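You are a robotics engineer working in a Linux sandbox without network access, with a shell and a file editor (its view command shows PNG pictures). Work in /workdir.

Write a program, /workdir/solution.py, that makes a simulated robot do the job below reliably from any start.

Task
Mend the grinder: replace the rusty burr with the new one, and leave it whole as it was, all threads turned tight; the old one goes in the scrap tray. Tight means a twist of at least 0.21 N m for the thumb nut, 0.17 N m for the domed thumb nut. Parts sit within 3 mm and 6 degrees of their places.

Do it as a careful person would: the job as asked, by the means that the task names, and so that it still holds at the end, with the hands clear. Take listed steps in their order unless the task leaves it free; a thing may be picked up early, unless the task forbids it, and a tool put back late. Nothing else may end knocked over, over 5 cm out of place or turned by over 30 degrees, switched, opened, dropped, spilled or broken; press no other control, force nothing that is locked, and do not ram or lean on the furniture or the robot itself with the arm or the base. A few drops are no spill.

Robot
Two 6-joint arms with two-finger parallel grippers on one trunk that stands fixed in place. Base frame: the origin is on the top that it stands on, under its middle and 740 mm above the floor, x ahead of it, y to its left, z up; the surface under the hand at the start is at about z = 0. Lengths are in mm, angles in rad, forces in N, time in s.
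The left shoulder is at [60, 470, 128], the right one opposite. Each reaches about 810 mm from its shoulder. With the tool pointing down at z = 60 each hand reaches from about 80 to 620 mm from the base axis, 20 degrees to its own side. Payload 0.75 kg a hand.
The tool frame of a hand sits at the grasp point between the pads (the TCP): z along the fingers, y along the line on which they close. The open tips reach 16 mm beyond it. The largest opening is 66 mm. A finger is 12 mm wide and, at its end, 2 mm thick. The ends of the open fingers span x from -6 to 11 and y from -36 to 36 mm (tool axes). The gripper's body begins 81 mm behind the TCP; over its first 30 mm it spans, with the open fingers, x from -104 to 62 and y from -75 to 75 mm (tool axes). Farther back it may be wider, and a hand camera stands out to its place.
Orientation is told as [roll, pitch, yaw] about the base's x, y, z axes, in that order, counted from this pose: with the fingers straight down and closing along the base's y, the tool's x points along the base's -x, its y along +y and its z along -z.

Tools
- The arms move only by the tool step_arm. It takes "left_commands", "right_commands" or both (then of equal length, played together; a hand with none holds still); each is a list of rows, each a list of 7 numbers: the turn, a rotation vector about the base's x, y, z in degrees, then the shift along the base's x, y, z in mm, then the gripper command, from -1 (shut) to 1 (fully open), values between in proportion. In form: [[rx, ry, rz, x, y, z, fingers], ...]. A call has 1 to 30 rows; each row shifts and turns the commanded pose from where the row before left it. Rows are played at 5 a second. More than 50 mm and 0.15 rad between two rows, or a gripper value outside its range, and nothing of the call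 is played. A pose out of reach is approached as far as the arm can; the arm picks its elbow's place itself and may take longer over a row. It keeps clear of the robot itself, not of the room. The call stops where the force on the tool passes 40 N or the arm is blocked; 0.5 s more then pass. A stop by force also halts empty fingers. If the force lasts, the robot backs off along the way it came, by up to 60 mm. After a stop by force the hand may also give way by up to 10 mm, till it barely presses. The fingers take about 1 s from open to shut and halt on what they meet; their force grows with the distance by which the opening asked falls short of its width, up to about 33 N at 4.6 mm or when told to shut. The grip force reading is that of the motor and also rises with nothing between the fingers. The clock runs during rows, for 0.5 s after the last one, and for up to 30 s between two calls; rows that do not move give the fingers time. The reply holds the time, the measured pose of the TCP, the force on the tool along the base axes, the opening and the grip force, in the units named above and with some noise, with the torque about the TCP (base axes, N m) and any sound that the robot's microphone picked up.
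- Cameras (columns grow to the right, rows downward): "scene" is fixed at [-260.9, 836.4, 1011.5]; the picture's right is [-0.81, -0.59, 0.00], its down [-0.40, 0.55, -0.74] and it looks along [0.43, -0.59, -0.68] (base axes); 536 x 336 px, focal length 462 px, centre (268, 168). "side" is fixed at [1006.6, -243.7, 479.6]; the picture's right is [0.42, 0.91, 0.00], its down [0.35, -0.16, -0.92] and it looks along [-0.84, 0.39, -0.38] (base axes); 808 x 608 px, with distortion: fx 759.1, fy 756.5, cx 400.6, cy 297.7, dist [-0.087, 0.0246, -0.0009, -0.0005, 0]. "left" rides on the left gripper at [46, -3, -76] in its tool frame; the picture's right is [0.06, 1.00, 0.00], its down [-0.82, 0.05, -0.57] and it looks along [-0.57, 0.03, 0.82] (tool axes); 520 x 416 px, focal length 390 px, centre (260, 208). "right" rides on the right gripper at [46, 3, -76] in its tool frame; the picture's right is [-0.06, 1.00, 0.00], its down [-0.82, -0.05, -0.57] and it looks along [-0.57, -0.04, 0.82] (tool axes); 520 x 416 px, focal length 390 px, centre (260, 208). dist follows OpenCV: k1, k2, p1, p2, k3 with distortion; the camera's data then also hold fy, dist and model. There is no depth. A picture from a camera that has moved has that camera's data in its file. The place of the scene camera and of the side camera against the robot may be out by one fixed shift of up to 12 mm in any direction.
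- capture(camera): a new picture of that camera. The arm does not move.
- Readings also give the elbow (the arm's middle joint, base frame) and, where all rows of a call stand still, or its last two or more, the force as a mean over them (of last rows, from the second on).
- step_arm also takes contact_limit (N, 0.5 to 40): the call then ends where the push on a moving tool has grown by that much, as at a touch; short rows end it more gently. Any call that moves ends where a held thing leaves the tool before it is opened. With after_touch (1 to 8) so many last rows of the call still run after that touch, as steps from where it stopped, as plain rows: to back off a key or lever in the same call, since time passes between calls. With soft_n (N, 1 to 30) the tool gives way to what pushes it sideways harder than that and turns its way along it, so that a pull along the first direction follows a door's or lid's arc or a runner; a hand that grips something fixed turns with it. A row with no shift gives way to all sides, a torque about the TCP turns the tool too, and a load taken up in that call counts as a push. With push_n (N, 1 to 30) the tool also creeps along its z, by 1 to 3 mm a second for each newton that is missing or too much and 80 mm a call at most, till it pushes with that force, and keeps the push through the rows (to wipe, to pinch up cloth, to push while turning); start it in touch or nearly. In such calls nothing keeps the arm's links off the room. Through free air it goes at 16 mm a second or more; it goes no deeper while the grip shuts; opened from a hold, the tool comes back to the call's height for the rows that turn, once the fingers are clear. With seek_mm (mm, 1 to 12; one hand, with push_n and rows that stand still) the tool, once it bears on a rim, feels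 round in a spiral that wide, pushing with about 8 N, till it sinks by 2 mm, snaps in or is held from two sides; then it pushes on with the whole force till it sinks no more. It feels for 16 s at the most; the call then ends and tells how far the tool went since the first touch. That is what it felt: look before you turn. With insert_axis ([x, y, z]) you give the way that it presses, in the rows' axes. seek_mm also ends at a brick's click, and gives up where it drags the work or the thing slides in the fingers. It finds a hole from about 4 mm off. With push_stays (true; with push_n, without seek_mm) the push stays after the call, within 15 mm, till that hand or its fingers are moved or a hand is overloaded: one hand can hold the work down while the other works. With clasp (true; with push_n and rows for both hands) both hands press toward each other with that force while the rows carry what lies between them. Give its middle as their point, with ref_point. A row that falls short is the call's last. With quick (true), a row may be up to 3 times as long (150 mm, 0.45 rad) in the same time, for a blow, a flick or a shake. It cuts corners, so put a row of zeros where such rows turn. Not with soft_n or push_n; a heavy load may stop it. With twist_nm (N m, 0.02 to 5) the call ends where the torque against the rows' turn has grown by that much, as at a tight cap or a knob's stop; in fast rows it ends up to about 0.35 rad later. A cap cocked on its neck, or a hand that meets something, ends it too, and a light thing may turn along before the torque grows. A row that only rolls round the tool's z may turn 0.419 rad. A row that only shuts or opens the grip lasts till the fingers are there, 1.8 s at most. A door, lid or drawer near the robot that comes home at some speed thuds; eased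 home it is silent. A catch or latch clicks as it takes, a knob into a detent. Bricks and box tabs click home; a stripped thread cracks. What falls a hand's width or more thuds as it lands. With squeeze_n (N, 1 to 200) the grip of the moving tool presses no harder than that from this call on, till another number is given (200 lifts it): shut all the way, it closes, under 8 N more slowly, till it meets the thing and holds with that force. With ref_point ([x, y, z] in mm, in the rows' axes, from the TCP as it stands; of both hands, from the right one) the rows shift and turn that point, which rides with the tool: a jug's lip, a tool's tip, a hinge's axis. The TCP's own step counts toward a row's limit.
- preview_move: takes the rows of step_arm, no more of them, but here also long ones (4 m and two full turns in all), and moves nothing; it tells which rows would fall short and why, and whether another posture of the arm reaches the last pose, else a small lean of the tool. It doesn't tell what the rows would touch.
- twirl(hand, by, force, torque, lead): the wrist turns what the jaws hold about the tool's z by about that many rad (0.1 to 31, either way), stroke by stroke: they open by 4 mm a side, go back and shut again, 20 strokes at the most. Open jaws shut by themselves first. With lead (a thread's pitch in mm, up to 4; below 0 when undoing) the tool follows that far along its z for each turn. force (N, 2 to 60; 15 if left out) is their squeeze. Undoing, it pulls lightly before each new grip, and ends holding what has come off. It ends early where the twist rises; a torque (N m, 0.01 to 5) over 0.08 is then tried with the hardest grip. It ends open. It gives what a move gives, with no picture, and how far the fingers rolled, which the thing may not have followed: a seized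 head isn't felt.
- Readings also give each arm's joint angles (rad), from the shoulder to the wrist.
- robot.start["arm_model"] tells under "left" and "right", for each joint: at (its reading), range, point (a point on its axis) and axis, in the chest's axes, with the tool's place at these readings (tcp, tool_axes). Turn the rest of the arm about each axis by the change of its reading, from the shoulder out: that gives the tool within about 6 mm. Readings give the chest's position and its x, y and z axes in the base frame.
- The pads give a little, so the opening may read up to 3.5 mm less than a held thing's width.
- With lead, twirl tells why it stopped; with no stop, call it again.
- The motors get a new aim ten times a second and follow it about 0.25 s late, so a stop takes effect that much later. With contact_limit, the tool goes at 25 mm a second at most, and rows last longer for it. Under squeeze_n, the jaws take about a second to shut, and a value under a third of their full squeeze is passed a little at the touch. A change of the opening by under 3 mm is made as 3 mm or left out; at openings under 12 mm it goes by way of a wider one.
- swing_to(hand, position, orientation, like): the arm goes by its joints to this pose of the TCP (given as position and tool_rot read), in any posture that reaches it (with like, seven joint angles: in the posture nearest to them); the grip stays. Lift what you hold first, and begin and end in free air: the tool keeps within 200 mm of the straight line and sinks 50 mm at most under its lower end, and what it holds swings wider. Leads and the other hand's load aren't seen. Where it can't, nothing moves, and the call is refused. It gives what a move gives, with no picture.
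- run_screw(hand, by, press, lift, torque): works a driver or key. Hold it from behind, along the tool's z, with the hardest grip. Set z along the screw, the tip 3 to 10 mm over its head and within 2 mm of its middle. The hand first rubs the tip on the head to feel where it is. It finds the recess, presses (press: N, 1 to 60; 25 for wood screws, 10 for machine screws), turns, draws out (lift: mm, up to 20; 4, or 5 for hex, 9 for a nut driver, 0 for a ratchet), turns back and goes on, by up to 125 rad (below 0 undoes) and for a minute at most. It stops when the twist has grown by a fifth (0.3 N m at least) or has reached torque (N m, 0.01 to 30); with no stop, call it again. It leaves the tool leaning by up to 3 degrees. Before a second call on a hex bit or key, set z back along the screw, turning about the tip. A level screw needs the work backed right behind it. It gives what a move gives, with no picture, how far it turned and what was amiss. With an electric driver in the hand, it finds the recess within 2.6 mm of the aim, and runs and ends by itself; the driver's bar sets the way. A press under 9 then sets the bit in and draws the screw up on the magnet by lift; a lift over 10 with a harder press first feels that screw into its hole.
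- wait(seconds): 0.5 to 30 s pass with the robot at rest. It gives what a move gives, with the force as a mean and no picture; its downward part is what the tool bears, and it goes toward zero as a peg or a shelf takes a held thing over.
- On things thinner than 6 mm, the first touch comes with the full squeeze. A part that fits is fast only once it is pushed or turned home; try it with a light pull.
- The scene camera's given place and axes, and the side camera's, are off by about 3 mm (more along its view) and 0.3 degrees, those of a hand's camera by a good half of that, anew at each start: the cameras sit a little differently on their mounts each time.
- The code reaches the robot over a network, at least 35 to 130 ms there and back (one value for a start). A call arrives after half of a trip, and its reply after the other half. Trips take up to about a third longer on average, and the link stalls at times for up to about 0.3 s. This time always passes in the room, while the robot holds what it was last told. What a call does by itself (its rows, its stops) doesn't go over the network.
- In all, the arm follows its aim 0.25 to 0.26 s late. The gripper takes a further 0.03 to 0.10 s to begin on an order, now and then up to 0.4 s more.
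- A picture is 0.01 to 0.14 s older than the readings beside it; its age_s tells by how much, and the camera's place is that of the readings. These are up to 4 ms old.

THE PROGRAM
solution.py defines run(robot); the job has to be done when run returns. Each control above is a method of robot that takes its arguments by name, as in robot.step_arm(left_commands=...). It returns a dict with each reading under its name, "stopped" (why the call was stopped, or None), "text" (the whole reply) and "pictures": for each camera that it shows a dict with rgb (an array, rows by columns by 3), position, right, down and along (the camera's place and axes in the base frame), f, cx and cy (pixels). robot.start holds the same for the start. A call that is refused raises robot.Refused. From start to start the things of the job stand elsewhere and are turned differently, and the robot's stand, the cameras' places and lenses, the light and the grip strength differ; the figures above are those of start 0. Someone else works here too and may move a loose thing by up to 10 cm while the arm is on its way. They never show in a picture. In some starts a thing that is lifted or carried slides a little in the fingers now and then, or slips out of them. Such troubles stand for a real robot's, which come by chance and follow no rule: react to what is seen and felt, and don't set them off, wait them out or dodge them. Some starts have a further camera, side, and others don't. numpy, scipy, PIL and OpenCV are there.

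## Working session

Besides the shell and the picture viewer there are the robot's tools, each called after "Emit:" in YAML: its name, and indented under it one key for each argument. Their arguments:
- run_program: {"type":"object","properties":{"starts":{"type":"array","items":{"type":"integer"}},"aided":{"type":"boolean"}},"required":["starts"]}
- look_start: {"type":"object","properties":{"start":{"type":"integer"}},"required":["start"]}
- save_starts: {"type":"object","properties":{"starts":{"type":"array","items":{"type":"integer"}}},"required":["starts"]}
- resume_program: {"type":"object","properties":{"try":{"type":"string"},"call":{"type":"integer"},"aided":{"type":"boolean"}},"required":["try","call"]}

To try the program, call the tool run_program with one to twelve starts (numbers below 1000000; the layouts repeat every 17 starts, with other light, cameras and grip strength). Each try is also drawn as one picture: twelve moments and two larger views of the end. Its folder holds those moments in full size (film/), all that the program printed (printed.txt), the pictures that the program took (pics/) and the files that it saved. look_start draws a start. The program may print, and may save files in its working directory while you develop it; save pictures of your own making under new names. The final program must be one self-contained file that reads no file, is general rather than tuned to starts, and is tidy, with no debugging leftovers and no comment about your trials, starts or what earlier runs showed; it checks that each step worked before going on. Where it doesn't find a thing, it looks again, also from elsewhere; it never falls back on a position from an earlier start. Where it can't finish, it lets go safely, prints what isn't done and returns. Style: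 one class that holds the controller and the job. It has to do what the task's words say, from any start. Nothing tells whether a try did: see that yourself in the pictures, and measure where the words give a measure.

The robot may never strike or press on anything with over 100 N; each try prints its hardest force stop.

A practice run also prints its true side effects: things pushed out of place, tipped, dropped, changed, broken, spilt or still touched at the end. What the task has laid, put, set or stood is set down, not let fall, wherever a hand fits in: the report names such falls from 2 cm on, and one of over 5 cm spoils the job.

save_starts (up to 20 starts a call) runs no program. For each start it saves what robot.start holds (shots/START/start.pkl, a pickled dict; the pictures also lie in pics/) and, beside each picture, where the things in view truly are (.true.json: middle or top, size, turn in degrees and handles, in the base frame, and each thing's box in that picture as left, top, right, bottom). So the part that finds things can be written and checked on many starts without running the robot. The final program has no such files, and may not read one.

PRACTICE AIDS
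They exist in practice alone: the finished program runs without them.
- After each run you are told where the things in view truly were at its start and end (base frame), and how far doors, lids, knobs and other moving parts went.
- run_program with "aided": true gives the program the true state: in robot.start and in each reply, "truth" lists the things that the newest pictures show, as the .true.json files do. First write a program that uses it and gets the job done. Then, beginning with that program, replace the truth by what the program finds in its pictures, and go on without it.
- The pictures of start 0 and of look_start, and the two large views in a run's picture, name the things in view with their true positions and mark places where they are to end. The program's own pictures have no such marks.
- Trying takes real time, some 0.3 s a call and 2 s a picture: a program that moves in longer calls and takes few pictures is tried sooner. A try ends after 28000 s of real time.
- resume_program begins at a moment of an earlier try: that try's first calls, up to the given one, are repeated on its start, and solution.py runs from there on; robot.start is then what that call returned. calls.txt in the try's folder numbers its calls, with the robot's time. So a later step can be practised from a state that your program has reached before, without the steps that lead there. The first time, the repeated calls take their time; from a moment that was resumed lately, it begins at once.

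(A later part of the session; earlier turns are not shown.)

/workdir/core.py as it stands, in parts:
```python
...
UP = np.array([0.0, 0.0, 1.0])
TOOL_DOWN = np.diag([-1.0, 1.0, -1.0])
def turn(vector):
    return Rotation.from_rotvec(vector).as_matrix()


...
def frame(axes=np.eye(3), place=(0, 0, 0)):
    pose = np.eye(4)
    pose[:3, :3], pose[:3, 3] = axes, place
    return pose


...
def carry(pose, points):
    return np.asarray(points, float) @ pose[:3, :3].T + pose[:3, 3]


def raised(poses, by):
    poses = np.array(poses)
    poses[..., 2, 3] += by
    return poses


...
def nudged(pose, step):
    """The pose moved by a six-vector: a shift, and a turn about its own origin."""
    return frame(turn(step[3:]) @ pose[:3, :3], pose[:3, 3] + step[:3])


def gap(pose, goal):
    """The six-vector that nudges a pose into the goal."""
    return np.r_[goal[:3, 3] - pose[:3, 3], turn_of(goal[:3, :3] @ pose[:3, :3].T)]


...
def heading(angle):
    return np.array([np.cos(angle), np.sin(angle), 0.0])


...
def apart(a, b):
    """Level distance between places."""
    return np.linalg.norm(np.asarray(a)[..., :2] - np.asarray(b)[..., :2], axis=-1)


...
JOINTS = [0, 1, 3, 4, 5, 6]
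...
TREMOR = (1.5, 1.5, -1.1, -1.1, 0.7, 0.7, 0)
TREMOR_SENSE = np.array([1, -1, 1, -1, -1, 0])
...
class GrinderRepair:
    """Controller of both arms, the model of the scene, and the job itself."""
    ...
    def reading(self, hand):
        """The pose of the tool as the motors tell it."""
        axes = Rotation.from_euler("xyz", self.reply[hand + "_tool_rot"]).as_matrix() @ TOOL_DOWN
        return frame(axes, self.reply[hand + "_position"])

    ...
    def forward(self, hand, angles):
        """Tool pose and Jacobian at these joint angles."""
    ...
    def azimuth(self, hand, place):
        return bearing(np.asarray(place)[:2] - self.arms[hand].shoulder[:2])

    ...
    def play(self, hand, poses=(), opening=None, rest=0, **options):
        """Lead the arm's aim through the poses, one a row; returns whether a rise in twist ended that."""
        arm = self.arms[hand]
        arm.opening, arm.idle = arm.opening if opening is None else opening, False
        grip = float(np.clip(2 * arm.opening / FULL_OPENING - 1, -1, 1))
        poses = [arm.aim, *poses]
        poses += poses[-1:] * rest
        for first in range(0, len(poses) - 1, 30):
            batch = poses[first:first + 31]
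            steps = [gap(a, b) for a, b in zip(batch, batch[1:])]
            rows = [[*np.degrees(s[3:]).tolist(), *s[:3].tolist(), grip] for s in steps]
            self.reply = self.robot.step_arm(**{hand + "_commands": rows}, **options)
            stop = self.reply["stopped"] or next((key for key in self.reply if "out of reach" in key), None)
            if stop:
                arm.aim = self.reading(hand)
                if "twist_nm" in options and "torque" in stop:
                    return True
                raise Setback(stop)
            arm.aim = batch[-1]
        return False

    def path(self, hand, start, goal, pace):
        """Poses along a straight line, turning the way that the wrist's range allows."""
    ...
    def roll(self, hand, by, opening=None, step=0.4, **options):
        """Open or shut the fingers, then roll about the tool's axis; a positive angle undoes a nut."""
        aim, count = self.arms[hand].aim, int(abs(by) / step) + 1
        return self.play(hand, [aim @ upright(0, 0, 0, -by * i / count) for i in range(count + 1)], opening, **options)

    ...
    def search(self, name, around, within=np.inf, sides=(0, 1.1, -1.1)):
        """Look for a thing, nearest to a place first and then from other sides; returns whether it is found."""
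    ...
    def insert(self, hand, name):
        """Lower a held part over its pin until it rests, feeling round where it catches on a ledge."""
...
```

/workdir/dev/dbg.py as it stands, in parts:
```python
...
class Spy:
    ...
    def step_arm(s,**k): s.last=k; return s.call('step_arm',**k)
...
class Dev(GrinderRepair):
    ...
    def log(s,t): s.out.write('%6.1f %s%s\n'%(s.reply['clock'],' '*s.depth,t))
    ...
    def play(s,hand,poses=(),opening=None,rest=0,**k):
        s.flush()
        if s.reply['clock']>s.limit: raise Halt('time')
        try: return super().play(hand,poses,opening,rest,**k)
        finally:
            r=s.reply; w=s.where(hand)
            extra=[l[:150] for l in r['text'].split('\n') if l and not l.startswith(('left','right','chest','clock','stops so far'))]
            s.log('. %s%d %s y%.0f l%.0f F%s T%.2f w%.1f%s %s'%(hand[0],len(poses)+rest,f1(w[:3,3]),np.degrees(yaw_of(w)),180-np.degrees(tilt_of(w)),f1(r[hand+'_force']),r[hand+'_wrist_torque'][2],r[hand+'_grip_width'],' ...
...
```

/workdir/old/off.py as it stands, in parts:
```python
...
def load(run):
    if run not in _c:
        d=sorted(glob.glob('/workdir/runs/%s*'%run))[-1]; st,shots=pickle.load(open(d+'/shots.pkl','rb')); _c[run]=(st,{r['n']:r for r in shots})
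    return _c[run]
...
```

```bash
cd /workdir && cat > dev/land.py <<'P'
import sys,re; sys.path.insert(0,'/workdir/dev')
from off import *
rows=[]
for d in sorted(glob.glob('/workdir/runs/%s_*'%sys.argv[1])):
    st=pickle.load(open(d+'/s/start.pkl','rb')); j=GrinderRepair(Record(start=st)); last=None; prevfar=True
    for l in open(d+'/log.txt'):
        m=re.search(r'#(\d+) ([lr]) ',l)
        if m:
            r=pickle.load(open(d+'/s/%03d.pkl'%int(m.group(1)),'rb')); h=r['hand']; j.reply=r['before']['reply']
            p=j.reading(h); w=carry(p,-200*UP)-j.arms[h].shoulder; last=(h[0],np.linalg.norm(w),j.reply[h+'_joint angles'][3],j.azimuth(h,p[:3,3]),p[:3,3],np.hypot(*w[:2]))
        m=re.search(r'\. ([lr])(\d+) \[(.*?)\].* w([\d.]+) +miss\[(.*?)\]',l)
        if m and last and m.group(1)==last[0] and int(m.group(2))<=9 and float(m.group(4))>30:
            p=np.array(m.group(3).split(),float); miss=np.array(m.group(5).split(),float)@turn(last[3]*UP)
            if np.linalg.norm(p-last[4])<25: rows.append((last[1],last[2],*miss,last[5],int(d.split('start')[-1])))
R=np.array(rows)
for a,b in((0,500),(500,540),(540,560),(560,570),(570,578),(578,584),(584,590),(590,596),(596,620)):
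    s=R[(R[:,0]>=a)&(R[:,0]<b)]
    if len(s): print(a,b,len(s),'q3 %.2f'%s[:,1].mean(),'out %.0f'%s[:,5].mean(),'rms',np.sqrt((s[:,2:5]**2).mean(0)),sorted(set(s[:,6].astype(int).tolist())))
P
python3 dev/land.py 014; python3 - <<'P'
import pickle,numpy as np
st=pickle.load(open('/workdir/runs/014_start3/s/start.pkl','rb')); m=st['arm_model']['left']
for k in m: print(k,np.round(m[k],3).tolist())
P
```

```text
0 500 54 q3 1.52 out 435 rms [0.51 1.05 1.38] [5, 6, 7, 9, 10, 15]
500 540 180 q3 1.23 out 476 rms [0.69 0.77 1.24] [2, 5, 6, 9, 11, 13, 15]
540 560 120 q3 1.03 out 506 rms [0.73 0.79 1.48] [2, 5, 7, 9, 10, 11, 15]
560 570 69 q3 0.97 out 513 rms [1.62 0.96 3.17] [5, 7, 9, 10, 11]
570 578 4 q3 0.84 out 507 rms [0.47 0.59 2.78] [9, 10]
578 584 10 q3 0.76 out 519 rms [0.96 0.8  2.46] [0, 7, 9]
584 590 11 q3 0.68 out 549 rms [0.97 1.02 2.39] [0, 3]
590 596 84 q3 0.59 out 548 rms [1.11 1.05 4.17] [0, 1, 3]
596 620 3 q3 0.54 out 540 rms [2.26 0.5  3.79] [1, 3]
at [1.045, 0.256, 0.0, 0.978, 0.0, 1.921, 1.042]
range [[-3.054, 3.054], [-1.815, 1.222], [0.0, 0.0], [0.035, 3.107], [-3.054, 3.054], [-1.833, 2.199], [-3.054, 3.054]]
point [[60.0, 470.0, -48.0], [60.0, 470.0, 0.0], [60.0, 470.0, 0.0], [127.0, 354.6, 275.2], [221.8, 191.4, 341.5], [269.2, 109.8, 374.6], [268.5, 111.0, 269.9]]
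axis [[0.0, 0.0, -1.0], [0.865, 0.502, 0.0], [0.0, 0.0, 0.0], [0.865, 0.502, 0.0], [-0.474, 0.816, -0.331], [0.865, 0.502, -0.0], [0.007, -0.011, 1.0]]Traceback (most recent call last):
  File "<stdin>", line 3, in <module>
    return _wrapfunc(a, 'round', decimals=decimals, out=out)
    return _wrapit(obj, method, *args, **kwds)
    result = getattr(arr, method)(*args, **kwds)
numpy._core._exceptions._UFuncOutputCastingError: Cannot cast ufunc 'multiply' output from dtype('float64') to dtype('bool') with casting rule 'same_kind'
```

```bash
cd /workdir && cat > solution.py <<'P'
import sys; sys.path.insert(0,'/workdir/dev')
from dbg import *
def run(robot):
    j=GrinderRepair(robot); L=[]; rng=np.random.default_rng(1); n=int(os.getcwd().split('start')[-1])
    h='left' if n in (3,1) else 'right'; A=j.arms[h]; sg=-1 if h=='left' else 1
    def log(tag): L.append((tag,A.aim.copy(),{k:v for k,v in j.reply.items() if k.startswith(h) or k=='clock'})); pickle.dump((h,robot.start,L),open('log.pkl','wb'))
    def show(r): print([l[:230] for l in r['text'].split('\n') if l and not l.startswith(('left_','right_','chest'))])
    def ik(pose):
        q=np.array(j.reply[h+'_joint angles'])[JOINTS]; W=np.repeat([1,200.],3)
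        for _ in range(12):
            now,J=j.forward(h,q); J=J*W[:,None]; q=q+np.linalg.solve(J.T@J+25*np.eye(6),J.T@(gap(now,pose)*W))
        return q
    def tremor(aim,wave=TREMOR):
        q=ik(aim); band=np.array([3,5+.031*apart(aim[:3,3],A.shoulder),8,3,4.5,4])*1e-3; f0=j.forward(h,q)[0]
        return [nudged(aim,gap(f0,j.forward(h,q+w*band*TREMOR_SENSE)[0])) for w in wave]
    def spot(stretch,z=150): return frame(turn(sg*.2*UP)@TOOL_DOWN,A.shoulder*(1,1,0)+np.sqrt(stretch**2-(z+72)**2)*heading(sg*.2)+z*UP)
    def rolls(tag):
        j.play(h,tremor(A.aim)); log(tag)
        for by in (1.5,-1.5,-1.5,1.5): j.roll(h,by); log(tag+'roll')
        j.play(h,tremor(A.aim)); log(tag)
    log('start')
    if n==3: show(robot.preview_move(**{h+'_commands':[[0,0,0,1,0,0,1]]}))
    j.play(h,rest=3); log('rest'); j.play(h,tremor(A.aim)); log('tremor')
    j.play(h,j.path(h,A.aim,spot(592),30)); rolls('guess')
    g=spot(592); e=Rotation.from_matrix(g[:3,:3]@TOOL_DOWN.T).as_euler('xyz')
    j.reply=robot.swing_to(hand=h,position=g[:3,3].tolist(),orientation=e.tolist()); A.aim=g; log('swung')
    if n==3: show(j.reply)
    rolls('swing')
    for st in (545,575,592,599):
        j.play(h,j.path(h,A.aim,spot(st),20))
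        for k in range(8):
            t=nudged(spot(st),np.r_[rng.uniform(-1,1,2),rng.uniform(-5,5),rng.uniform(-.004,.004,3)]); j.play(h,[t]+tremor(t)); log('land%d'%st)
    g=spot(590); j.play(h,j.path(h,A.aim,g,20)+tremor(g)); log('before far')
    far=nudged(g,np.r_[35*heading(sg*.2),0,0,0]); j.reply=robot.step_arm(**{h+'_commands':[[0,0,0,*(17.5*heading(sg*.2)).tolist(),1]]*2}); A.aim=far; log('far')
    if n==3: show(j.reply)
    j.reply=robot.step_arm(**{h+'_commands':[[0,0,0,*(-17.5*heading(sg*.2)).tolist(),1]]*2}); A.aim=g; j.play(h,tremor(g)); log('after far')
    g=spot(560); j.play(h,j.path(h,A.aim,g,20)+tremor(g)); log('before stop')
    try: j.play(h,[raised(g,-k*3) for k in range(1,9)],contact_limit=0.5); print('no stop')
    except Setback as e: print(e)
    log('stop'); j.play(h,rest=2); log('stop rest'); j.play(h,j.path(h,A.aim,g,20)+tremor(g)); log('after stop')
P
```

```text
(no output)
```

Emit:
run_program:
  starts: [3,0]

```text
start 3: the program ran to its end; ended at 115 s after 61 calls; force stops 0; side effects: none; picture: runs/015_start3/film.png
truly, at the start (base frame, mm): spice grinder body middle [366.0, 74.0, 92.0], turned -75.0 degrees; new burr middle [275.0, 225.0, 25.0], turned -144.0 degrees; grinding ring middle [366.0, 74.0, 100.0], turned -75.0 degrees; grinder hopper middle [366.0, 74.0, 130.0], turned -75.0 degrees; grinder crank middle [332.0, 65.0, 172.0], turned -75.0 degrees; thumb nut middle [350.0, 136.0, 122.0], turned -75.0 degrees; thumb nut middle [383.0, 12.0, 122.0], turned -75.0 degrees; domed thumb nut middle [366.0, 74.0, 176.0], turned -75.0 degrees; rusty burr middle [366.0, 74.0, 103.0], turned -75.0 degrees; sumac scrap top [314.0, -201.0, 16.0], turned -91.0 degrees; scrap tray middle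 [314.0, -201.0, 22.0], turned -91.0 degrees; grey work board middle [317.0, 49.0, 10.0], turned -91.0 degrees; leaflet middle [607.0, 90.0, 133.0], turned -90.0 degrees
truly, at the end (base frame, mm): spice grinder body middle [366.0, 74.0, 92.0], turned -75.0 degrees; new burr middle [275.0, 225.0, 25.0], turned -144.0 degrees; grinding ring middle [366.0, 74.0, 100.0], turned -75.0 degrees; grinder hopper middle [366.0, 74.0, 130.0], turned -75.0 degrees; grinder crank middle [332.0, 65.0, 172.0], turned -75.0 degrees; thumb nut middle [350.0, 136.0, 122.0], turned -75.0 degrees; thumb nut middle [383.0, 12.0, 122.0], turned -75.0 degrees; domed thumb nut middle [366.0, 74.0, 176.0], turned -75.0 degrees; rusty burr middle [366.0, 74.0, 103.0], turned -75.0 degrees; sumac scrap top [314.0, -201.0, 16.0], turned -91.0 degrees; scrap tray middle [314.0, -201.0, 22.0], turned -91.0 degrees; leaflet middle [581.0, 54.0, 133.0], turned -87.0 degrees; grey work board middle [317.0, 49.0, 10.0], turned -91.0 degrees
['every row is in reach']
['clock: 17.9']
['clock: 105.2', 'left hand out of reach, approached as far as the arm can: row 2 (row 2: the arm is stretched; short by 16.0 mm and 0.0 rad)', "left joints allow a turn about the tool's z of: [2.967, -2.967]"]
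stopped in row 3 (left hand): the force on the tool changed by as much as was asked; the commanded pose now lies on the row's line, as far along as the tool got

start 0: the program ran to its end; ended at 118 s after 60 calls; force stops 0; side effects: none; picture: runs/015_start0/film.png
truly, at the start (base frame, mm): spice grinder body middle [303.0, -10.0, 92.0], turned -91.0 degrees; new burr middle [251.0, 347.0, 25.0], turned -138.0 degrees; grinding ring middle [303.0, -10.0, 100.0], turned -91.0 degrees; grinder hopper middle [303.0, -10.0, 130.0], turned -91.0 degrees; grinder crank middle [268.0, -10.0, 172.0], turned -91.0 degrees; thumb nut middle [304.0, 54.0, 122.0], turned -91.0 degrees; thumb nut middle [302.0, -74.0, 122.0], turned -91.0 degrees; domed thumb nut middle [303.0, -10.0, 176.0], turned -89.0 degrees; rusty burr middle [303.0, -10.0, 103.0], turned -91.0 degrees; sumac scrap top [336.0, -187.0, 16.0], turned -89.0 degrees; scrap tray middle [336.0, -187.0, 22.0], turned -89.0 degrees; red t-shirt middle [361.0, 608.0, 38.0], its own corners (two of the hem, then the upper outer ends) [[361.0, 534.0, 1.0], [347.0, 607.0, 1.0], [454.0, 661.0, 1.0], [276.0, 558.0, 1.0]], the middle of its top edge [370.0, 687.0, 7.0], 19% lying open; grey work board middle [331.0, 63.0, 10.0], turned -89.0 degrees
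truly, at the end (base frame, mm): spice grinder body middle [303.0, -10.0, 92.0], turned -91.0 degrees; new burr middle [251.0, 347.0, 25.0], turned -138.0 degrees; grinding ring middle [303.0, -10.0, 100.0], turned -91.0 degrees; grinder hopper middle [303.0, -10.0, 130.0], turned -91.0 degrees; grinder crank middle [268.0, -10.0, 172.0], turned -91.0 degrees; thumb nut middle [304.0, 54.0, 122.0], turned -91.0 degrees; thumb nut middle [302.0, -74.0, 122.0], turned -91.0 degrees; domed thumb nut middle [303.0, -10.0, 176.0], turned -89.0 degrees; sumac scrap top [336.0, -187.0, 16.0], turned -89.0 degrees; pepper mill middle [805.0, -440.0, 230.0], turned -90.0 degrees; scrap tray middle [336.0, -187.0, 22.0], turned -89.0 degrees; red t-shirt middle [361.0, 608.0, 38.0], its own corners (two of the hem, then the upper outer ends) [[361.0, 534.0, 1.0], [347.0, 607.0, 1.0], [454.0, 661.0, 1.0], [276.0, 558.0, 1.0]], the middle of its top edge [370.0, 687.0, 7.0], 19% lying open; butter dish middle [865.0, -220.0, 148.0], turned 6.0 degrees; butter dish lid middle [865.0, -220.0, 184.0], turned 6.0 degrees; balsamic bottle middle [905.0, -410.0, 284.0], turned -10.0 degrees
stopped in row 1 (right hand): the force on the tool changed by as much as was asked; the commanded pose now lies on the row's line, as far along as the tool got
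```

```bash
cd /workdir && ls && wc -l p*.py core.py && cat p5_arm.py
```

```text
__pycache__
build.sh
core.py
dev
e.sh
l.sh
m.sh
mont.py
old
p1_geom.py
p2_shapes.py
p3_models.py
p4_pics.py
p5_arm.py
p6_see.py
p7_find.py
p8_plan.py
p9_job.py
pics
runs
shots
solution.py
start0
v
   107 p1_geom.py
   145 p2_shapes.py
    82 p3_models.py
    87 p4_pics.py
   232 p5_arm.py
   234 p6_see.py
   158 p7_find.py
   139 p8_plan.py
   470 p9_job.py
  1654 core.py
  3308 total
# ---------------------------------------------------------------------------- the robot

HANDS = ("left", "right")
JOINTS = [0, 1, 3, 4, 5, 6]
# How far the tool hangs from its aim, as a shift and a turn, for an arm that points along x.
SAG = np.array([(-3.0, 0, -13), (0, 0.02, 0)])
# A swing of the joints' aims that dies away, in dead bands: it leaves no joint held off by its friction.
TREMOR = (1.5, 1.5, -1.1, -1.1, 0.7, 0.7, 0)
TREMOR_SENSE = np.array([1, -1, 1, -1, -1, 0])
FULL_OPENING = 66.0
FULL_SQUEEZE = 200
ARM_LENGTH = 606.0
HAND_LENGTH = 200.0
LONGEST_STRETCH = 595.0
WIDEST_TWIST = 2.75
ATTEMPTS = 6
RUNNING_TWIST = 0.17
TWIST_MARGIN = 0.08
# Offsets (x, y, yaw) to try in turn where a part catches on a ledge.
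FEELERS = [np.zeros(3)] + [np.append(size * heading(2.4 * i)[:2], np.radians((1, -1, 0, 2, -2, 3, -3)[i % 7]))
                           for i, size in enumerate(np.linspace(0.6, 1.7, 14))]


class Setback(Exception):
    """A step went wrong in a way that is worth another try."""


class GrinderRepair:
    """Controller of both arms, the model of the scene, and the job itself."""

    def __init__(self, robot):
        self.robot = robot
        self.reply = robot.start
        self.arms = {hand: self.describe_arm(hand) for hand in HANDS}
        self.things = {}
        self.covariance = np.zeros((0, 0))
        self.keep_off = []
        self.handled = set()
        self.tightened = set()
        for hand in HANDS:
            picture = robot.start["pictures"][hand]
            axes = Rotation.from_matrix(np.array([picture[k] for k in ("right", "down", "along")]).T).as_matrix()
            mount = inverse(self.reading(hand)) @ frame(axes, picture["position"])
            self.add(hand, make_shape())
            self.add(hand + " camera", make_shape())
            self.add(hand + " fingers", make_shape(finger_edges(FULL_OPENING)))
            self.enter(hand, None, frame(), spread(3.5, 2.5, 2.5, 2.2))
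            self.enter(hand + " camera", hand, mount, spread(2, 2, 0.2, 0.2))
            self.things[hand + " fingers"].on = hand
        for name in ("board", "peg", "tray", "body", *PARTS):
            self.add(name, PARTS[name].shape if name in PARTS else SHAPES[name])
        for name in ("rusty burr", *ABOVE_THE_BURR):
            self.enter(name, "body", PARTS[name].seat, spread(0.2, 0.1, 0, 0.2))
        self.forget("body")

    # ------------------------------------------------------------------------ kinematics

    def describe_arm(self, hand):
        model, chest = self.reply["arm_model"][hand], np.array(self.reply["chest position"])
        points = np.array(model["point"])[JOINTS] + chest
        axes = Rotation.from_matrix(np.array(model["tool_axes"]).T).as_matrix()
        aim = frame(turn(yaw_of(self.reading(hand)) * UP) @ TOOL_DOWN, self.reading(hand)[:3, 3] + 6 * UP)
        return Record(angles=np.array(model["at"])[JOINTS], points=points, axes=unit(np.array(model["axis"])[JOINTS]),
                      shoulder=points[1], tool=frame(axes, model["tcp"] + chest), aim=aim, sag=SAG.copy(),
                      opening=FULL_OPENING, wide=FULL_OPENING, last_look=self.reading(hand), taken=frame(), idle=False)

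    def reading(self, hand):
        """The pose of the tool as the motors tell it."""
        axes = Rotation.from_euler("xyz", self.reply[hand + "_tool_rot"]).as_matrix() @ TOOL_DOWN
        return frame(axes, self.reply[hand + "_position"])

    def width(self, hand):
        return self.reply[hand + "_grip_width"]

    def forward(self, hand, angles):
        """Tool pose and Jacobian at these joint angles."""
        arm, pose, axes, points = self.arms[hand], frame(), [], []
        for point, axis, change in zip(arm.points, arm.axes, angles - arm.angles):
            axes.append(pose[:3, :3] @ axis)
            points.append(carry(pose, point))
            pose = pose @ swung(frame(), axis * change, point)
        pose = pose @ arm.tool
        return pose, np.vstack([np.cross(axes, pose[:3, 3] - points).T, np.transpose(axes)])

    def jacobian_after(self, hand, way):
        """The Jacobian at the end of a way that begins near the present pose."""
        angles = np.array(self.reply[hand + "_joint angles"])[JOINTS]
        weights = np.repeat([1, HAND_LENGTH], 3)
        for pose in [*way, way[-1], way[-1]]:
            now, jacobian = self.forward(hand, angles)
            scaled = jacobian * weights[:, None]
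            angles = angles + np.linalg.solve(scaled.T @ scaled + 400 * np.eye(6), scaled.T @ (gap(now, pose) * weights))
        return jacobian

    def azimuth(self, hand, place):
        return bearing(np.asarray(place)[:2] - self.arms[hand].shoulder[:2])

    def nearer_hand(self, place):
        return min(HANDS, key=lambda hand: apart(place, self.arms[hand].shoulder))

    @staticmethod
    def other(hand):
        return HANDS[hand == "left"]

    def posture(self, hand, poses):
        """The arm's stretch, and the bend and twist of its wrist, at these true tool poses."""
        error = gap(frame(), self.things[hand].pose)
        error = error[:3] + np.cross(error[3:], HAND_LENGTH * UP)
        pointing = poses[..., :3, 2]
        wrist = poses[..., :3, 3] - HAND_LENGTH * pointing - self.arms[hand].shoulder
        out, up = apart(wrist, (0, 0)) - error[0], wrist[..., 2] - error[2]
        stretch, azimuth = np.hypot(out, up), np.arctan2(wrist[..., 1], wrist[..., 0])
        forearm = np.arctan2(out, up) + np.arccos(np.minimum(stretch / ARM_LENGTH, 1))
        outward = pointing[..., 0] * np.cos(azimuth) + pointing[..., 1] * np.sin(azimuth)
        bend = np.arccos(np.clip(np.sin(forearm) * outward + np.cos(forearm) * pointing[..., 2], -1, 1))
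        return Record(out=out, stretch=stretch, bend=bend, azimuth=azimuth, twist=wrap(yaw_of(poses) - azimuth))

    def strain(self, hand, poses):
        """How awkward these true tool poses are for the arm; infinite where it can't take them."""
        arm = self.posture(hand, poses)
        lean = np.degrees(np.arccos(np.clip(-poses[..., 2, 2], -1, 1)))
        cost = (np.maximum(arm.stretch - 540, 0) / 30) ** 2 + (arm.twist / 1.5) ** 2 + lean / 6 + 60 * np.abs(poses[..., 2, 1])
        able = ((arm.out > 110) & (arm.stretch > 215) & (arm.stretch <= LONGEST_STRETCH) & (arm.bend < 2.1) & (arm.bend > 0.35)
                & (np.abs(arm.twist) <= WIDEST_TWIST) & (lean < 56))
        return np.where(able, cost, np.inf)

    def within_reach(self, hand, pose, about=None):
        """The pose, leant outward about a point (the pads, if none is given) as far as the arm's length asks."""
        about = carry(pose, (0, 0, PAD)) if about is None else about
        step = np.radians(0.5) * heading(self.azimuth(hand, about) - np.pi / 2)
        for _ in range(80):
            arm = self.posture(hand, pose)
            if arm.stretch <= LONGEST_STRETCH and arm.bend < 2.1:
                break
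            pose = swung(pose, step, about)
        return pose

    def arm_axes(self, hand, place):
        """The axes that turn with the arm about its shoulder; its error and its sag are counted in them."""
        return turn(self.azimuth(hand, place) * UP)

    def arm_error(self, hand, place):
        """How far the tool truly is from its reading, as a six-vector."""
        return (gap(frame(), self.things[hand].pose).reshape(2, 3) @ self.arm_axes(hand, place).T).ravel()

    def aim_for(self, hand, pose):
        """The aim at which the tool comes to rest at this true pose."""
        reading = nudged(pose, -self.arm_error(hand, pose[:3, 3]))
        return nudged(reading, -(self.arms[hand].sag @ self.arm_axes(hand, pose[:3, 3]).T).ravel())

    def tremor(self, hand, way):
        """The aims that shake the joints loose at the end of a way; the shoulder's friction grows with its load."""
        reach = apart(way[-1][:3, 3], self.arms[hand].shoulder)
        dead_band = np.array([3, 5 + 0.031 * reach, 8, 3, 4.5, 4]) * 1e-3
        step = self.jacobian_after(hand, raised(way, SAG[0, 2])) @ (dead_band * TREMOR_SENSE)
        step *= min(1, 18 / np.linalg.norm(step[:3]))
        return [nudged(way[-1], size * step) for size in TREMOR]

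    # ------------------------------------------------------------------------ moving

    def play(self, hand, poses=(), opening=None, rest=0, **options):
        """Lead the arm's aim through the poses, one a row; returns whether a rise in twist ended that."""
        arm = self.arms[hand]
        arm.opening, arm.idle = arm.opening if opening is None else opening, False
        grip = float(np.clip(2 * arm.opening / FULL_OPENING - 1, -1, 1))
        poses = [arm.aim, *poses]
        poses += poses[-1:] * rest
        for first in range(0, len(poses) - 1, 30):
            batch = poses[first:first + 31]
            steps = [gap(a, b) for a, b in zip(batch, batch[1:])]
            rows = [[*np.degrees(s[3:]).tolist(), *s[:3].tolist(), grip] for s in steps]
            self.reply = self.robot.step_arm(**{hand + "_commands": rows}, **options)
            stop = self.reply["stopped"] or next((key for key in self.reply if "out of reach" in key), None)
            if stop:
                arm.aim = self.reading(hand)
                if "twist_nm" in options and "torque" in stop:
                    return True
                raise Setback(stop)
            arm.aim = batch[-1]
        return False

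    def path(self, hand, start, goal, pace):
        """Poses along a straight line, turning the way that the wrist's range allows."""
        ends = self.posture(hand, np.array([start, goal]))
        swing = np.diff(ends.twist + ends.azimuth)[0]
        lean = turn_of(turn(-swing * UP) @ goal[:3, :3] @ start[:3, :3].T)
        shift = goal[:3, 3] - start[:3, 3]
        count = int(max(np.linalg.norm(shift) / pace, (abs(swing) + np.linalg.norm(lean)) / 0.13)) + 1
        return [frame(turn(s * swing * UP) @ turn(s * lean) @ start[:3, :3], start[:3, 3] + s * shift)
                for s in np.arange(1, count + 1) / count]

    def glide(self, hand, *goals, pace=8, opening=None):
        """Pass through these true tool poses and come to rest at the last; returns how far the tool stays above it."""
        way = [self.arms[hand].aim]
        for goal in goals:
            way += self.path(hand, way[-1], self.aim_for(hand, goal), pace)
        self.play(hand, way[1:] + self.tremor(hand, way), opening)
        return gap(goals[-1], self.where(hand))[2]

    def move(self, hand, *goals, pace=8, opening=None):
        """Glide through free air, and learn from where the tool ends how the arm sags there."""
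        far = max(np.linalg.norm(gap(self.where(hand), goal)[:3]) for goal in goals) > 50
        self.glide(hand, *goals, pace=pace, opening=opening)
        miss = gap(goals[-1], self.where(hand)).reshape(2, 3)
        if not far and miss[0, 2] > 7 and self.reply[hand + "_force"][2] > 8:
            raise Setback("the hand has met something")
        self.arms[hand].sag += (1 if far else 0.6) * miss @ self.arm_axes(hand, goals[-1][:3, 3])

    def is_at(self, hand, goal, level, height):
        miss = gap(self.where(hand), goal)
        return np.hypot(*miss[:2]) < level and abs(miss[2]) < height and np.hypot(*miss[3:5]) < 0.01 + 0.01 * level

    def settle(self, hand, goal, level=0.7, height=1.2):
        """Bring the tool to a true pose close by, to within so much sideways and in height."""
        for _ in range(3):
            if not self.is_at(hand, goal, level, height):
                self.move(hand, goal)

    def ease(self, hand, opening=None):
        """Stay where the tool is and stop pressing; then open the fingers, if asked to."""
        self.play(hand, self.path(hand, self.arms[hand].aim, self.aim_for(hand, self.where(hand)), 20))
        if opening:
            self.play(hand, opening=opening, rest=1)

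    def shut(self, hand, squeeze):
        self.play(hand, opening=0, rest=1, squeeze_n=squeeze)

    def roll(self, hand, by, opening=None, step=0.4, **options):
        """Open or shut the fingers, then roll about the tool's axis; a positive angle undoes a nut."""
        aim, count = self.arms[hand].aim, int(abs(by) / step) + 1
        return self.play(hand, [aim @ upright(0, 0, 0, -by * i / count) for i in range(count + 1)], opening, **options)
```

```bash
cd /workdir && cat solution.py | tail -120
```

```text
import sys; sys.path.insert(0,'/workdir/dev')
from dbg import *
def run(robot):
    j=GrinderRepair(robot); L=[]; rng=np.random.default_rng(1); n=int(os.getcwd().split('start')[-1])
    h='left' if n in (3,1) else 'right'; A=j.arms[h]; sg=-1 if h=='left' else 1
    def log(tag): L.append((tag,A.aim.copy(),{k:v for k,v in j.reply.items() if k.startswith(h) or k=='clock'})); pickle.dump((h,robot.start,L),open('log.pkl','wb'))
    def show(r): print([l[:230] for l in r['text'].split('\n') if l and not l.startswith(('left_','right_','chest'))])
    def ik(pose):
        q=np.array(j.reply[h+'_joint angles'])[JOINTS]; W=np.repeat([1,200.],3)
        for _ in range(12):
            now,J=j.forward(h,q); J=J*W[:,None]; q=q+np.linalg.solve(J.T@J+25*np.eye(6),J.T@(gap(now,pose)*W))
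        return q
    def tremor(aim,wave=TREMOR):
        q=ik(aim); band=np.array([3,5+.031*apart(aim[:3,3],A.shoulder),8,3,4.5,4])*1e-3; f0=j.forward(h,q)[0]
        return [nudged(aim,gap(f0,j.forward(h,q+w*band*TREMOR_SENSE)[0])) for w in wave]
    def spot(stretch,z=150): return frame(turn(sg*.2*UP)@TOOL_DOWN,A.shoulder*(1,1,0)+np.sqrt(stretch**2-(z+72)**2)*heading(sg*.2)+z*UP)
    def rolls(tag):
        j.play(h,tremor(A.aim)); log(tag)
        for by in (1.5,-1.5,-1.5,1.5): j.roll(h,by); log(tag+'roll')
        j.play(h,tremor(A.aim)); log(tag)
    log('start')
    if n==3: show(robot.preview_move(**{h+'_commands':[[0,0,0,1,0,0,1]]}))
    j.play(h,rest=3); log('rest'); j.play(h,tremor(A.aim)); log('tremor')
    j.play(h,j.path(h,A.aim,spot(592),30)); rolls('guess')
    g=spot(592); e=Rotation.from_matrix(g[:3,:3]@TOOL_DOWN.T).as_euler('xyz')
    j.reply=robot.swing_to(hand=h,position=g[:3,3].tolist(),orientation=e.tolist()); A.aim=g; log('swung')
    if n==3: show(j.reply)
    rolls('swing')
    for st in (545,575,592,599):
        j.play(h,j.path(h,A.aim,spot(st),20))
        for k in range(8):
            t=nudged(spot(st),np.r_[rng.uniform(-1,1,2),rng.uniform(-5,5),rng.uniform(-.004,.004,3)]); j.play(h,[t]+tremor(t)); log('land%d'%st)
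    g=spot(590); j.play(h,j.path(h,A.aim,g,20)+tremor(g)); log('before far')
    far=nudged(g,np.r_[35*heading(sg*.2),0,0,0]); j.reply=robot.step_arm(**{h+'_commands':[[0,0,0,*(17.5*heading(sg*.2)).tolist(),1]]*2}); A.aim=far; log('far')
    if n==3: show(j.reply)
    j.reply=robot.step_arm(**{h+'_commands':[[0,0,0,*(-17.5*heading(sg*.2)).tolist(),1]]*2}); A.aim=g; j.play(h,tremor(g)); log('after far')
    g=spot(560); j.play(h,j.path(h,A.aim,g,20)+tremor(g)); log('before stop')
    try: j.play(h,[raised(g,-k*3) for k in range(1,9)],contact_limit=0.5); print('no stop')
    except Setback as e: print(e)
    log('stop'); j.play(h,rest=2); log('stop rest'); j.play(h,j.path(h,A.aim,g,20)+tremor(g)); log('after stop')
```

```bash
cd /workdir && cat p1_geom.py p3_models.py p4_pics.py
```

```text
"""Mend the grinder: take it apart, swap the rusty burr for the new one, and put it together.

The arms' readings are only roughly true, so the hand cameras do the measuring: the edges of a
3-D model of every thing are fitted to each picture, and one Kalman filter keeps the poses of
the things, the error of each arm and the mount of each camera. Lengths are in mm, angles in rad.
"""
from functools import partial
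from itertools import product
from types import SimpleNamespace as Record

import cv2
import numpy as np
from scipy.spatial import cKDTree
from scipy.spatial.transform import Rotation

# ---------------------------------------------------------------------------- poses

UP = np.array([0.0, 0.0, 1.0])
TOOL_DOWN = np.diag([-1.0, 1.0, -1.0])


def turn(vector):
    return Rotation.from_rotvec(vector).as_matrix()


def turn_of(matrix):
    return Rotation.from_matrix(matrix).as_rotvec()


def frame(axes=np.eye(3), place=(0, 0, 0)):
    pose = np.eye(4)
    pose[:3, :3], pose[:3, 3] = axes, place
    return pose


def upright(x, y, z, yaw=0.0):
    return frame(turn(yaw * UP), (x, y, z))


def inverse(pose):
    return frame(pose[:3, :3].T, -pose[:3, :3].T @ pose[:3, 3])


def carry(pose, points):
    return np.asarray(points, float) @ pose[:3, :3].T + pose[:3, 3]


def raised(poses, by):
    poses = np.array(poses)
    poses[..., 2, 3] += by
    return poses


def pitched(angle):
    return frame(turn((0, angle, 0)))


def swung(pose, vector, about):
    """The pose turned by a rotation vector about a point."""
    return frame(turn(vector), about - turn(vector) @ about) @ pose


def nudged(pose, step):
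    """The pose moved by a six-vector: a shift, and a turn about its own origin."""
    return frame(turn(step[3:]) @ pose[:3, :3], pose[:3, 3] + step[:3])


def gap(pose, goal):
    """The six-vector that nudges a pose into the goal."""
    return np.r_[goal[:3, 3] - pose[:3, 3], turn_of(goal[:3, :3] @ pose[:3, :3].T)]


def unit(vectors):
    vectors = np.asarray(vectors, float)
    return vectors / np.maximum(np.linalg.norm(vectors, axis=-1, keepdims=True), 1e-9)


def wrap(angle, period=2 * np.pi):
    return (angle + period / 2) % period - period / 2


def bearing(vector):
    return np.arctan2(vector[1], vector[0])


def heading(angle):
    return np.array([np.cos(angle), np.sin(angle), 0.0])


def yaw_of(pose):
    return np.arctan2(-pose[..., 0, 1], pose[..., 1, 1])


def tilt_of(pose):
    return np.arccos(np.clip(pose[2, 2], -1, 1))


def apart(a, b):
    """Level distance between places."""
    return np.linalg.norm(np.asarray(a)[..., :2] - np.asarray(b)[..., :2], axis=-1)


def spread(xy=0.0, z=0.0, tilt=0.0, yaw=0.0):
    """Covariance of a pose from its standard deviations in mm and degrees."""
    return np.diag(np.r_[xy, xy, z, np.radians([tilt, tilt, yaw])] ** 2)


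# ---------------------------------------------------------------------------- the things of the job

BOARD_TOP = 12.0
BOARD_HALF = np.array([400.0, 155.0])
TRAY_FLOOR = 4.0
LID_TOP = 90.0
STUDS = (-64.0, 64.0)
THREAD_PITCH = 1.0
THREAD_LENGTH = 6.0
MOST_TURNS = 10
MAST = surface([drum(50, 0, 70, x=60), drum(25, 70, 600, x=60)], 15)


def tipped(*degrees):
    return tuple(pitched(angle) for angle in np.radians(degrees))


# A part also has: its width between the pads, the opening to approach it with, and the height
# above its foot at which the pads take it.
SHAPES = {
    "board": make_shape(rectangle(390, 145.3, 0, WARM, side=-1), period=np.pi),
    "peg": make_shape([outline([(0, 0), (5.7, 0), (5.7, 7), (4.9, 8), (0, 8)], WARM)], [drum(5.2, 0, 7)]),
    "tray": make_shape(
        rectangle(55, 45, 20, WARM),
        [block(3, 44, 0, 18, x=x) for x in (-51, 51)] + [block(54, 3, 0, 18, y=y) for y in (-41, 41)], np.pi),
    "body": make_shape(
        skylines(rectangle(83.6, 55.6, -1)) + rectangle(78, 50, -75, WARM) + rectangle(3.9, 3.9, 75)
        + [outline([(0, 0), (32, 0), (32, 3), (28, 3)], COLD), outline([(6, 0), (6, 62)]),
           outline([(3, 76), (3, 82), (1.9, 83.2), (0, 83.2)])]
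        + [outline([(0, 0), (7.8, 0), (7.8, 20), (3, 20)], DARK, x) for x in STUDS]
        + [outline([(3, 20), (3, 30), (2, 31), (0, 31)], LIGHT, x) for x in STUDS],
        [block(82, 54, -8, -1.5), block(77, 49, -78, -1.5), block(89, 59, -78, -76),
         drum(5.8, 0, 63.5), block(3.5, 3.5, 63, 74.5), drum(2.7, 75, 82)]
        + [drum(radius, 0, top, x) for x in STUDS for radius, top in ((7.4, 19.5), (2.7, 29.7))], 2 * np.pi),
    "burr": make_shape(
        [outline([(0, 0), (16.9, 0), (16.9, 8), (10.45, 26), (0, 26)]), circle(-6.6, 26, LIGHT), circle(-6.6, 0, LIGHT)],
        [drum(16, 0.3, 8), drum(12.5, 8, 17), drum(9.7, 17, 25.6)], rests=tipped(0, 30, 110, 180),
        width=32.5, opening=42, pad=6.3),
    "ring": make_shape(
        [outline([(0, 0), (26.8, 0), (26.8, 19.4), (0, 19.4)]), circle(-13.5, 20), circle(-20, 0)],
        [drum(26.3, 0.3, 19)], rests=tipped(0, 90, 180), width=52.8, opening=66, pad=12),
    "hopper": make_shape(
        [circle(29.05, 40), circle(-26.7, 40, LIGHT), circle(10.6, 40, LIGHT), circle(-6.6, 40, LIGHT), circle(-18, 0)]
        + rectangle(76.7, 13.2, 4, WARM) + rectangle(76.7, 13.2, 0, WARM)[::2] + [circle(-3.6, 4, ANY, x) for x in STUDS],
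        [drum(28, 0.3, 39.5), block(76, 12.7, 0.3, 3.6)], np.pi,
        rests=(frame(), frame(turn((np.pi / 2, 0, 0))), pitched(np.pi)), width=56.5, opening=66, pad=32),
    "nut": make_shape(
        [outline([(0, 0), (13.8, 0), (13.8, 17), (0, 17)]), circle(-3, 17, LIGHT), circle(-3, 0, LIGHT)],
        [drum(13.5, 0.3, 16.6)], rests=tipped(0, 90), width=26.3, opening=37, pad=11.5, grip_lever=0.0105),
    "crank": make_shape(
        [edge for z in (0, 12) for edge in rectangle(10.6, 10.6, z) + rectangle(4.6, 4.6, z, side=-1)]
        + [line((side * 6.4, -11, 5.8), (side * 6.4, -75, 5.8), (side, 0, 0)) for side in (-1, 1)]
        + [outline([(5, 14), (9.9, 17), (10.9, 24), (10.6, 31), (7.1, 35), (0, 36)], WARM, y=-70.2)],
        [block(10.3, 10.3, 0.3, 11.6), block(6, 33, 0.5, 5.3, y=-43), drum(9.5, 17, 32, y=-70), drum(5, 5, 35.5, y=-70)],
        2 * np.pi, rests=(frame(), *tipped(90, -90), frame(turn((2.8, 0, 0)))), width=20.7, opening=36, pad=6.5),
    "cap": make_shape(
        [outline([(0, 0), (12.5, 0), (12.7, 9), (12.3, 13.5), (10, 17.8), (5.6, 20.7), (0, 21.5)]), circle(-3, 0, LIGHT)],
        [drum(12, 0.3, 13), drum(9.3, 13, 17.5), drum(4, 17.5, 20.5)], rests=tipped(0, 90, 180),
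        width=24, opening=34, pad=8, grip_lever=0.014),
}


def make_part(shape, seat, pin_top, ledges=(), tight=None):
    """A part of the grinder. Its seat and the top of the pin that it goes over are counted from the
    middle of the lid, the ledges on which it can catch from its seat; a nut is tight at the given twist."""
    return Record(shape=SHAPES[shape], seat=frame(place=seat), pin_top=pin_top, ledges=ledges, tight=tight,
                  seated=min([4, *(0.6 * ledge for ledge in ledges)]))


PARTS = {
    "rusty burr": make_part("burr", (0, 0, 0), 83),
    "new burr": make_part("burr", (0, 0, 0), 83, (75, 64)),
    "ring": make_part("ring", (0, 0, 0), 83, (3,)),
    "hopper": make_part("hopper", (0, 0, 20), 83, (23, 12)),
    "first nut": make_part("nut", (STUDS[0], 0, 24), 31, tight=0.21),
    "second nut": make_part("nut", (STUDS[1], 0, 24), 31, tight=0.21),
    "crank": make_part("crank", (0, 0, 64), 83, (11,)),
    "domed nut": make_part("cap", (0, 0, 76), 83, tight=0.17),
}
ABOVE_THE_BURR = ("ring", "hopper", "first nut", "second nut", "crank", "domed nut")


# ---------------------------------------------------------------------------- pictures

WIDEST_SLIDE = 64
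LIKELY = 0.2


def develop(picture):
    """A picture as lightness and warmth of colour, whose steps a colour cast leaves alone."""
    rgb = picture["rgb"].astype(np.float32)
    layers = np.dstack([0.25 * np.sqrt(rgb.mean(2) + 4), np.log((rgb[..., 0] + 14) / (rgb[..., 2] + 14))])
    return Record(rgb=rgb, layers=cv2.GaussianBlur(layers, (0, 0), 0.8), f=picture["f"],
                  centre=np.array([picture["cx"], picture["cy"]]) - 0.5, size=np.array(rgb.shape[1::-1]),
                  maps={}, hits={}, unexplained=np.ones(rgb.shape[:2], np.float32))


def project(view, camera, points):
    local = carry(inverse(camera), points)
    return view.f * local[..., :2] / np.maximum(local[..., 2:], 1e-3) + view.centre


def sample(image, pixels):
    pixels = pixels.astype(np.float32)
    return cv2.remap(image, pixels[..., 0], pixels[..., 1], cv2.INTER_LINEAR, borderMode=cv2.BORDER_REPLICATE)


def step_strength(steps, contrast):
    """Size of steps in (lightness, warmth), and whether they have the expected sense."""
    size = np.hypot(steps[..., 0], steps[..., 1])
    return size, ((steps * contrast).sum(-1) >= 0.25 * size * np.abs(contrast).sum(-1))


def crossings(view, seen, reach):
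    """Offset and strength of the picture's edges along the normal through each model point."""
    offsets = np.arange(-reach - 2, reach + 3)
    pixels = seen.pixels[:, None] + offsets[:, None] * seen.normals[:, None]
    sideways = 1.5 * seen.normals[:, None, ::-1] * (-1, 1)
    profile = sum(sample(view.layers, pixels + k * sideways) for k in (-1, 0, 1)) / 3
    size, right_sense = step_strength(profile[:, :-2] - profile[:, 2:], CONTRAST[seen.contrast][:, None])
    before, here, after = size[:, :-2], size[:, 1:-1], size[:, 2:]
    peak = (here >= before) & (here > after) & right_sense[:, 1:-1]
    fraction = np.clip(0.5 * (before - after) / np.minimum(before - 2 * here + after, -1e-6), -0.5, 0.5)
    return offsets[2:-2] + fraction, np.where(peak, np.clip((here - 0.03) / 0.15, 0, 1), 0)


def edge_map(view, direction, contrast):
    """How well each pixel's surroundings show an edge facing one of 16 directions."""
    if (direction, contrast) not in view.maps:
        if "slopes" not in view.maps:
            view.maps["slopes"] = [cv2.Sobel(view.layers, cv2.CV_32F, *order) / 4 for order in ((1, 0), (0, 1))]
        across, down = view.maps["slopes"]
        c, s = heading(direction * np.pi / 8)[:2].astype(np.float32)
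        size, right_sense = step_strength(-c * across - s * down, CONTRAST[contrast].astype(np.float32))
        purity = size ** 2 / ((across ** 2 + down ** 2).sum(2) + 1e-6)
        score = np.clip((size - 0.04) / 0.15, 0, 1) * purity ** 4 * right_sense * view.unexplained
        score = cv2.GaussianBlur(cv2.dilate(score, np.ones((3, 3), np.uint8)), (0, 0), 1.0)
        view.maps[direction, contrast] = np.pad(score - cv2.blur(score, (25, 25)) / 2, WIDEST_SLIDE)
    return view.maps[direction, contrast]


def slide(view, seen, reach):
    """The shift in pixels at which the model points lie best on edges, and their summed score."""
    total = np.zeros((reach + 1, reach + 1), np.float32)
    directions = np.round(bearing(seen.normals.T) * 8 / np.pi).astype(int) % 16
    for (u, v), direction, contrast in zip(np.round(seen.pixels).astype(int) + WIDEST_SLIDE - reach, directions, seen.contrast):
        total += edge_map(view, direction, contrast)[v:v + 2 * reach + 1:2, u:u + 2 * reach + 1:2]
    row, column = np.unravel_index(total.argmax(), total.shape)
    return 2.0 * np.array([column, row]) - reach, total[row, column]


def support(view, name):
    """The share of a thing's edges that the picture bears out."""
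    hits = view.hits.get(name, np.zeros(0))
    return hits.sum() / (len(hits) + 4)


def missing(view, name, least=0.4):
    """Whether a thing should be plain to see in the picture, and isn't."""
    return len(view.hits.get(name, ())) >= (80 if name == "body" else 30) and support(view, name) < least


def slip(pose, size):
    """Covariance of a held thing that may have slid along the fingers or swung about the pads, by about so much."""
    lever = np.eye(6)
    lever[:3, 3:] = np.cross(np.eye(3), pose[:3, 3] - PAD * UP).T
    return lever @ np.diag((size * np.r_[0.25, 0.1, 0.8, np.radians([0.3, 1.5, 0.3])]) ** 2) @ lever.T
```

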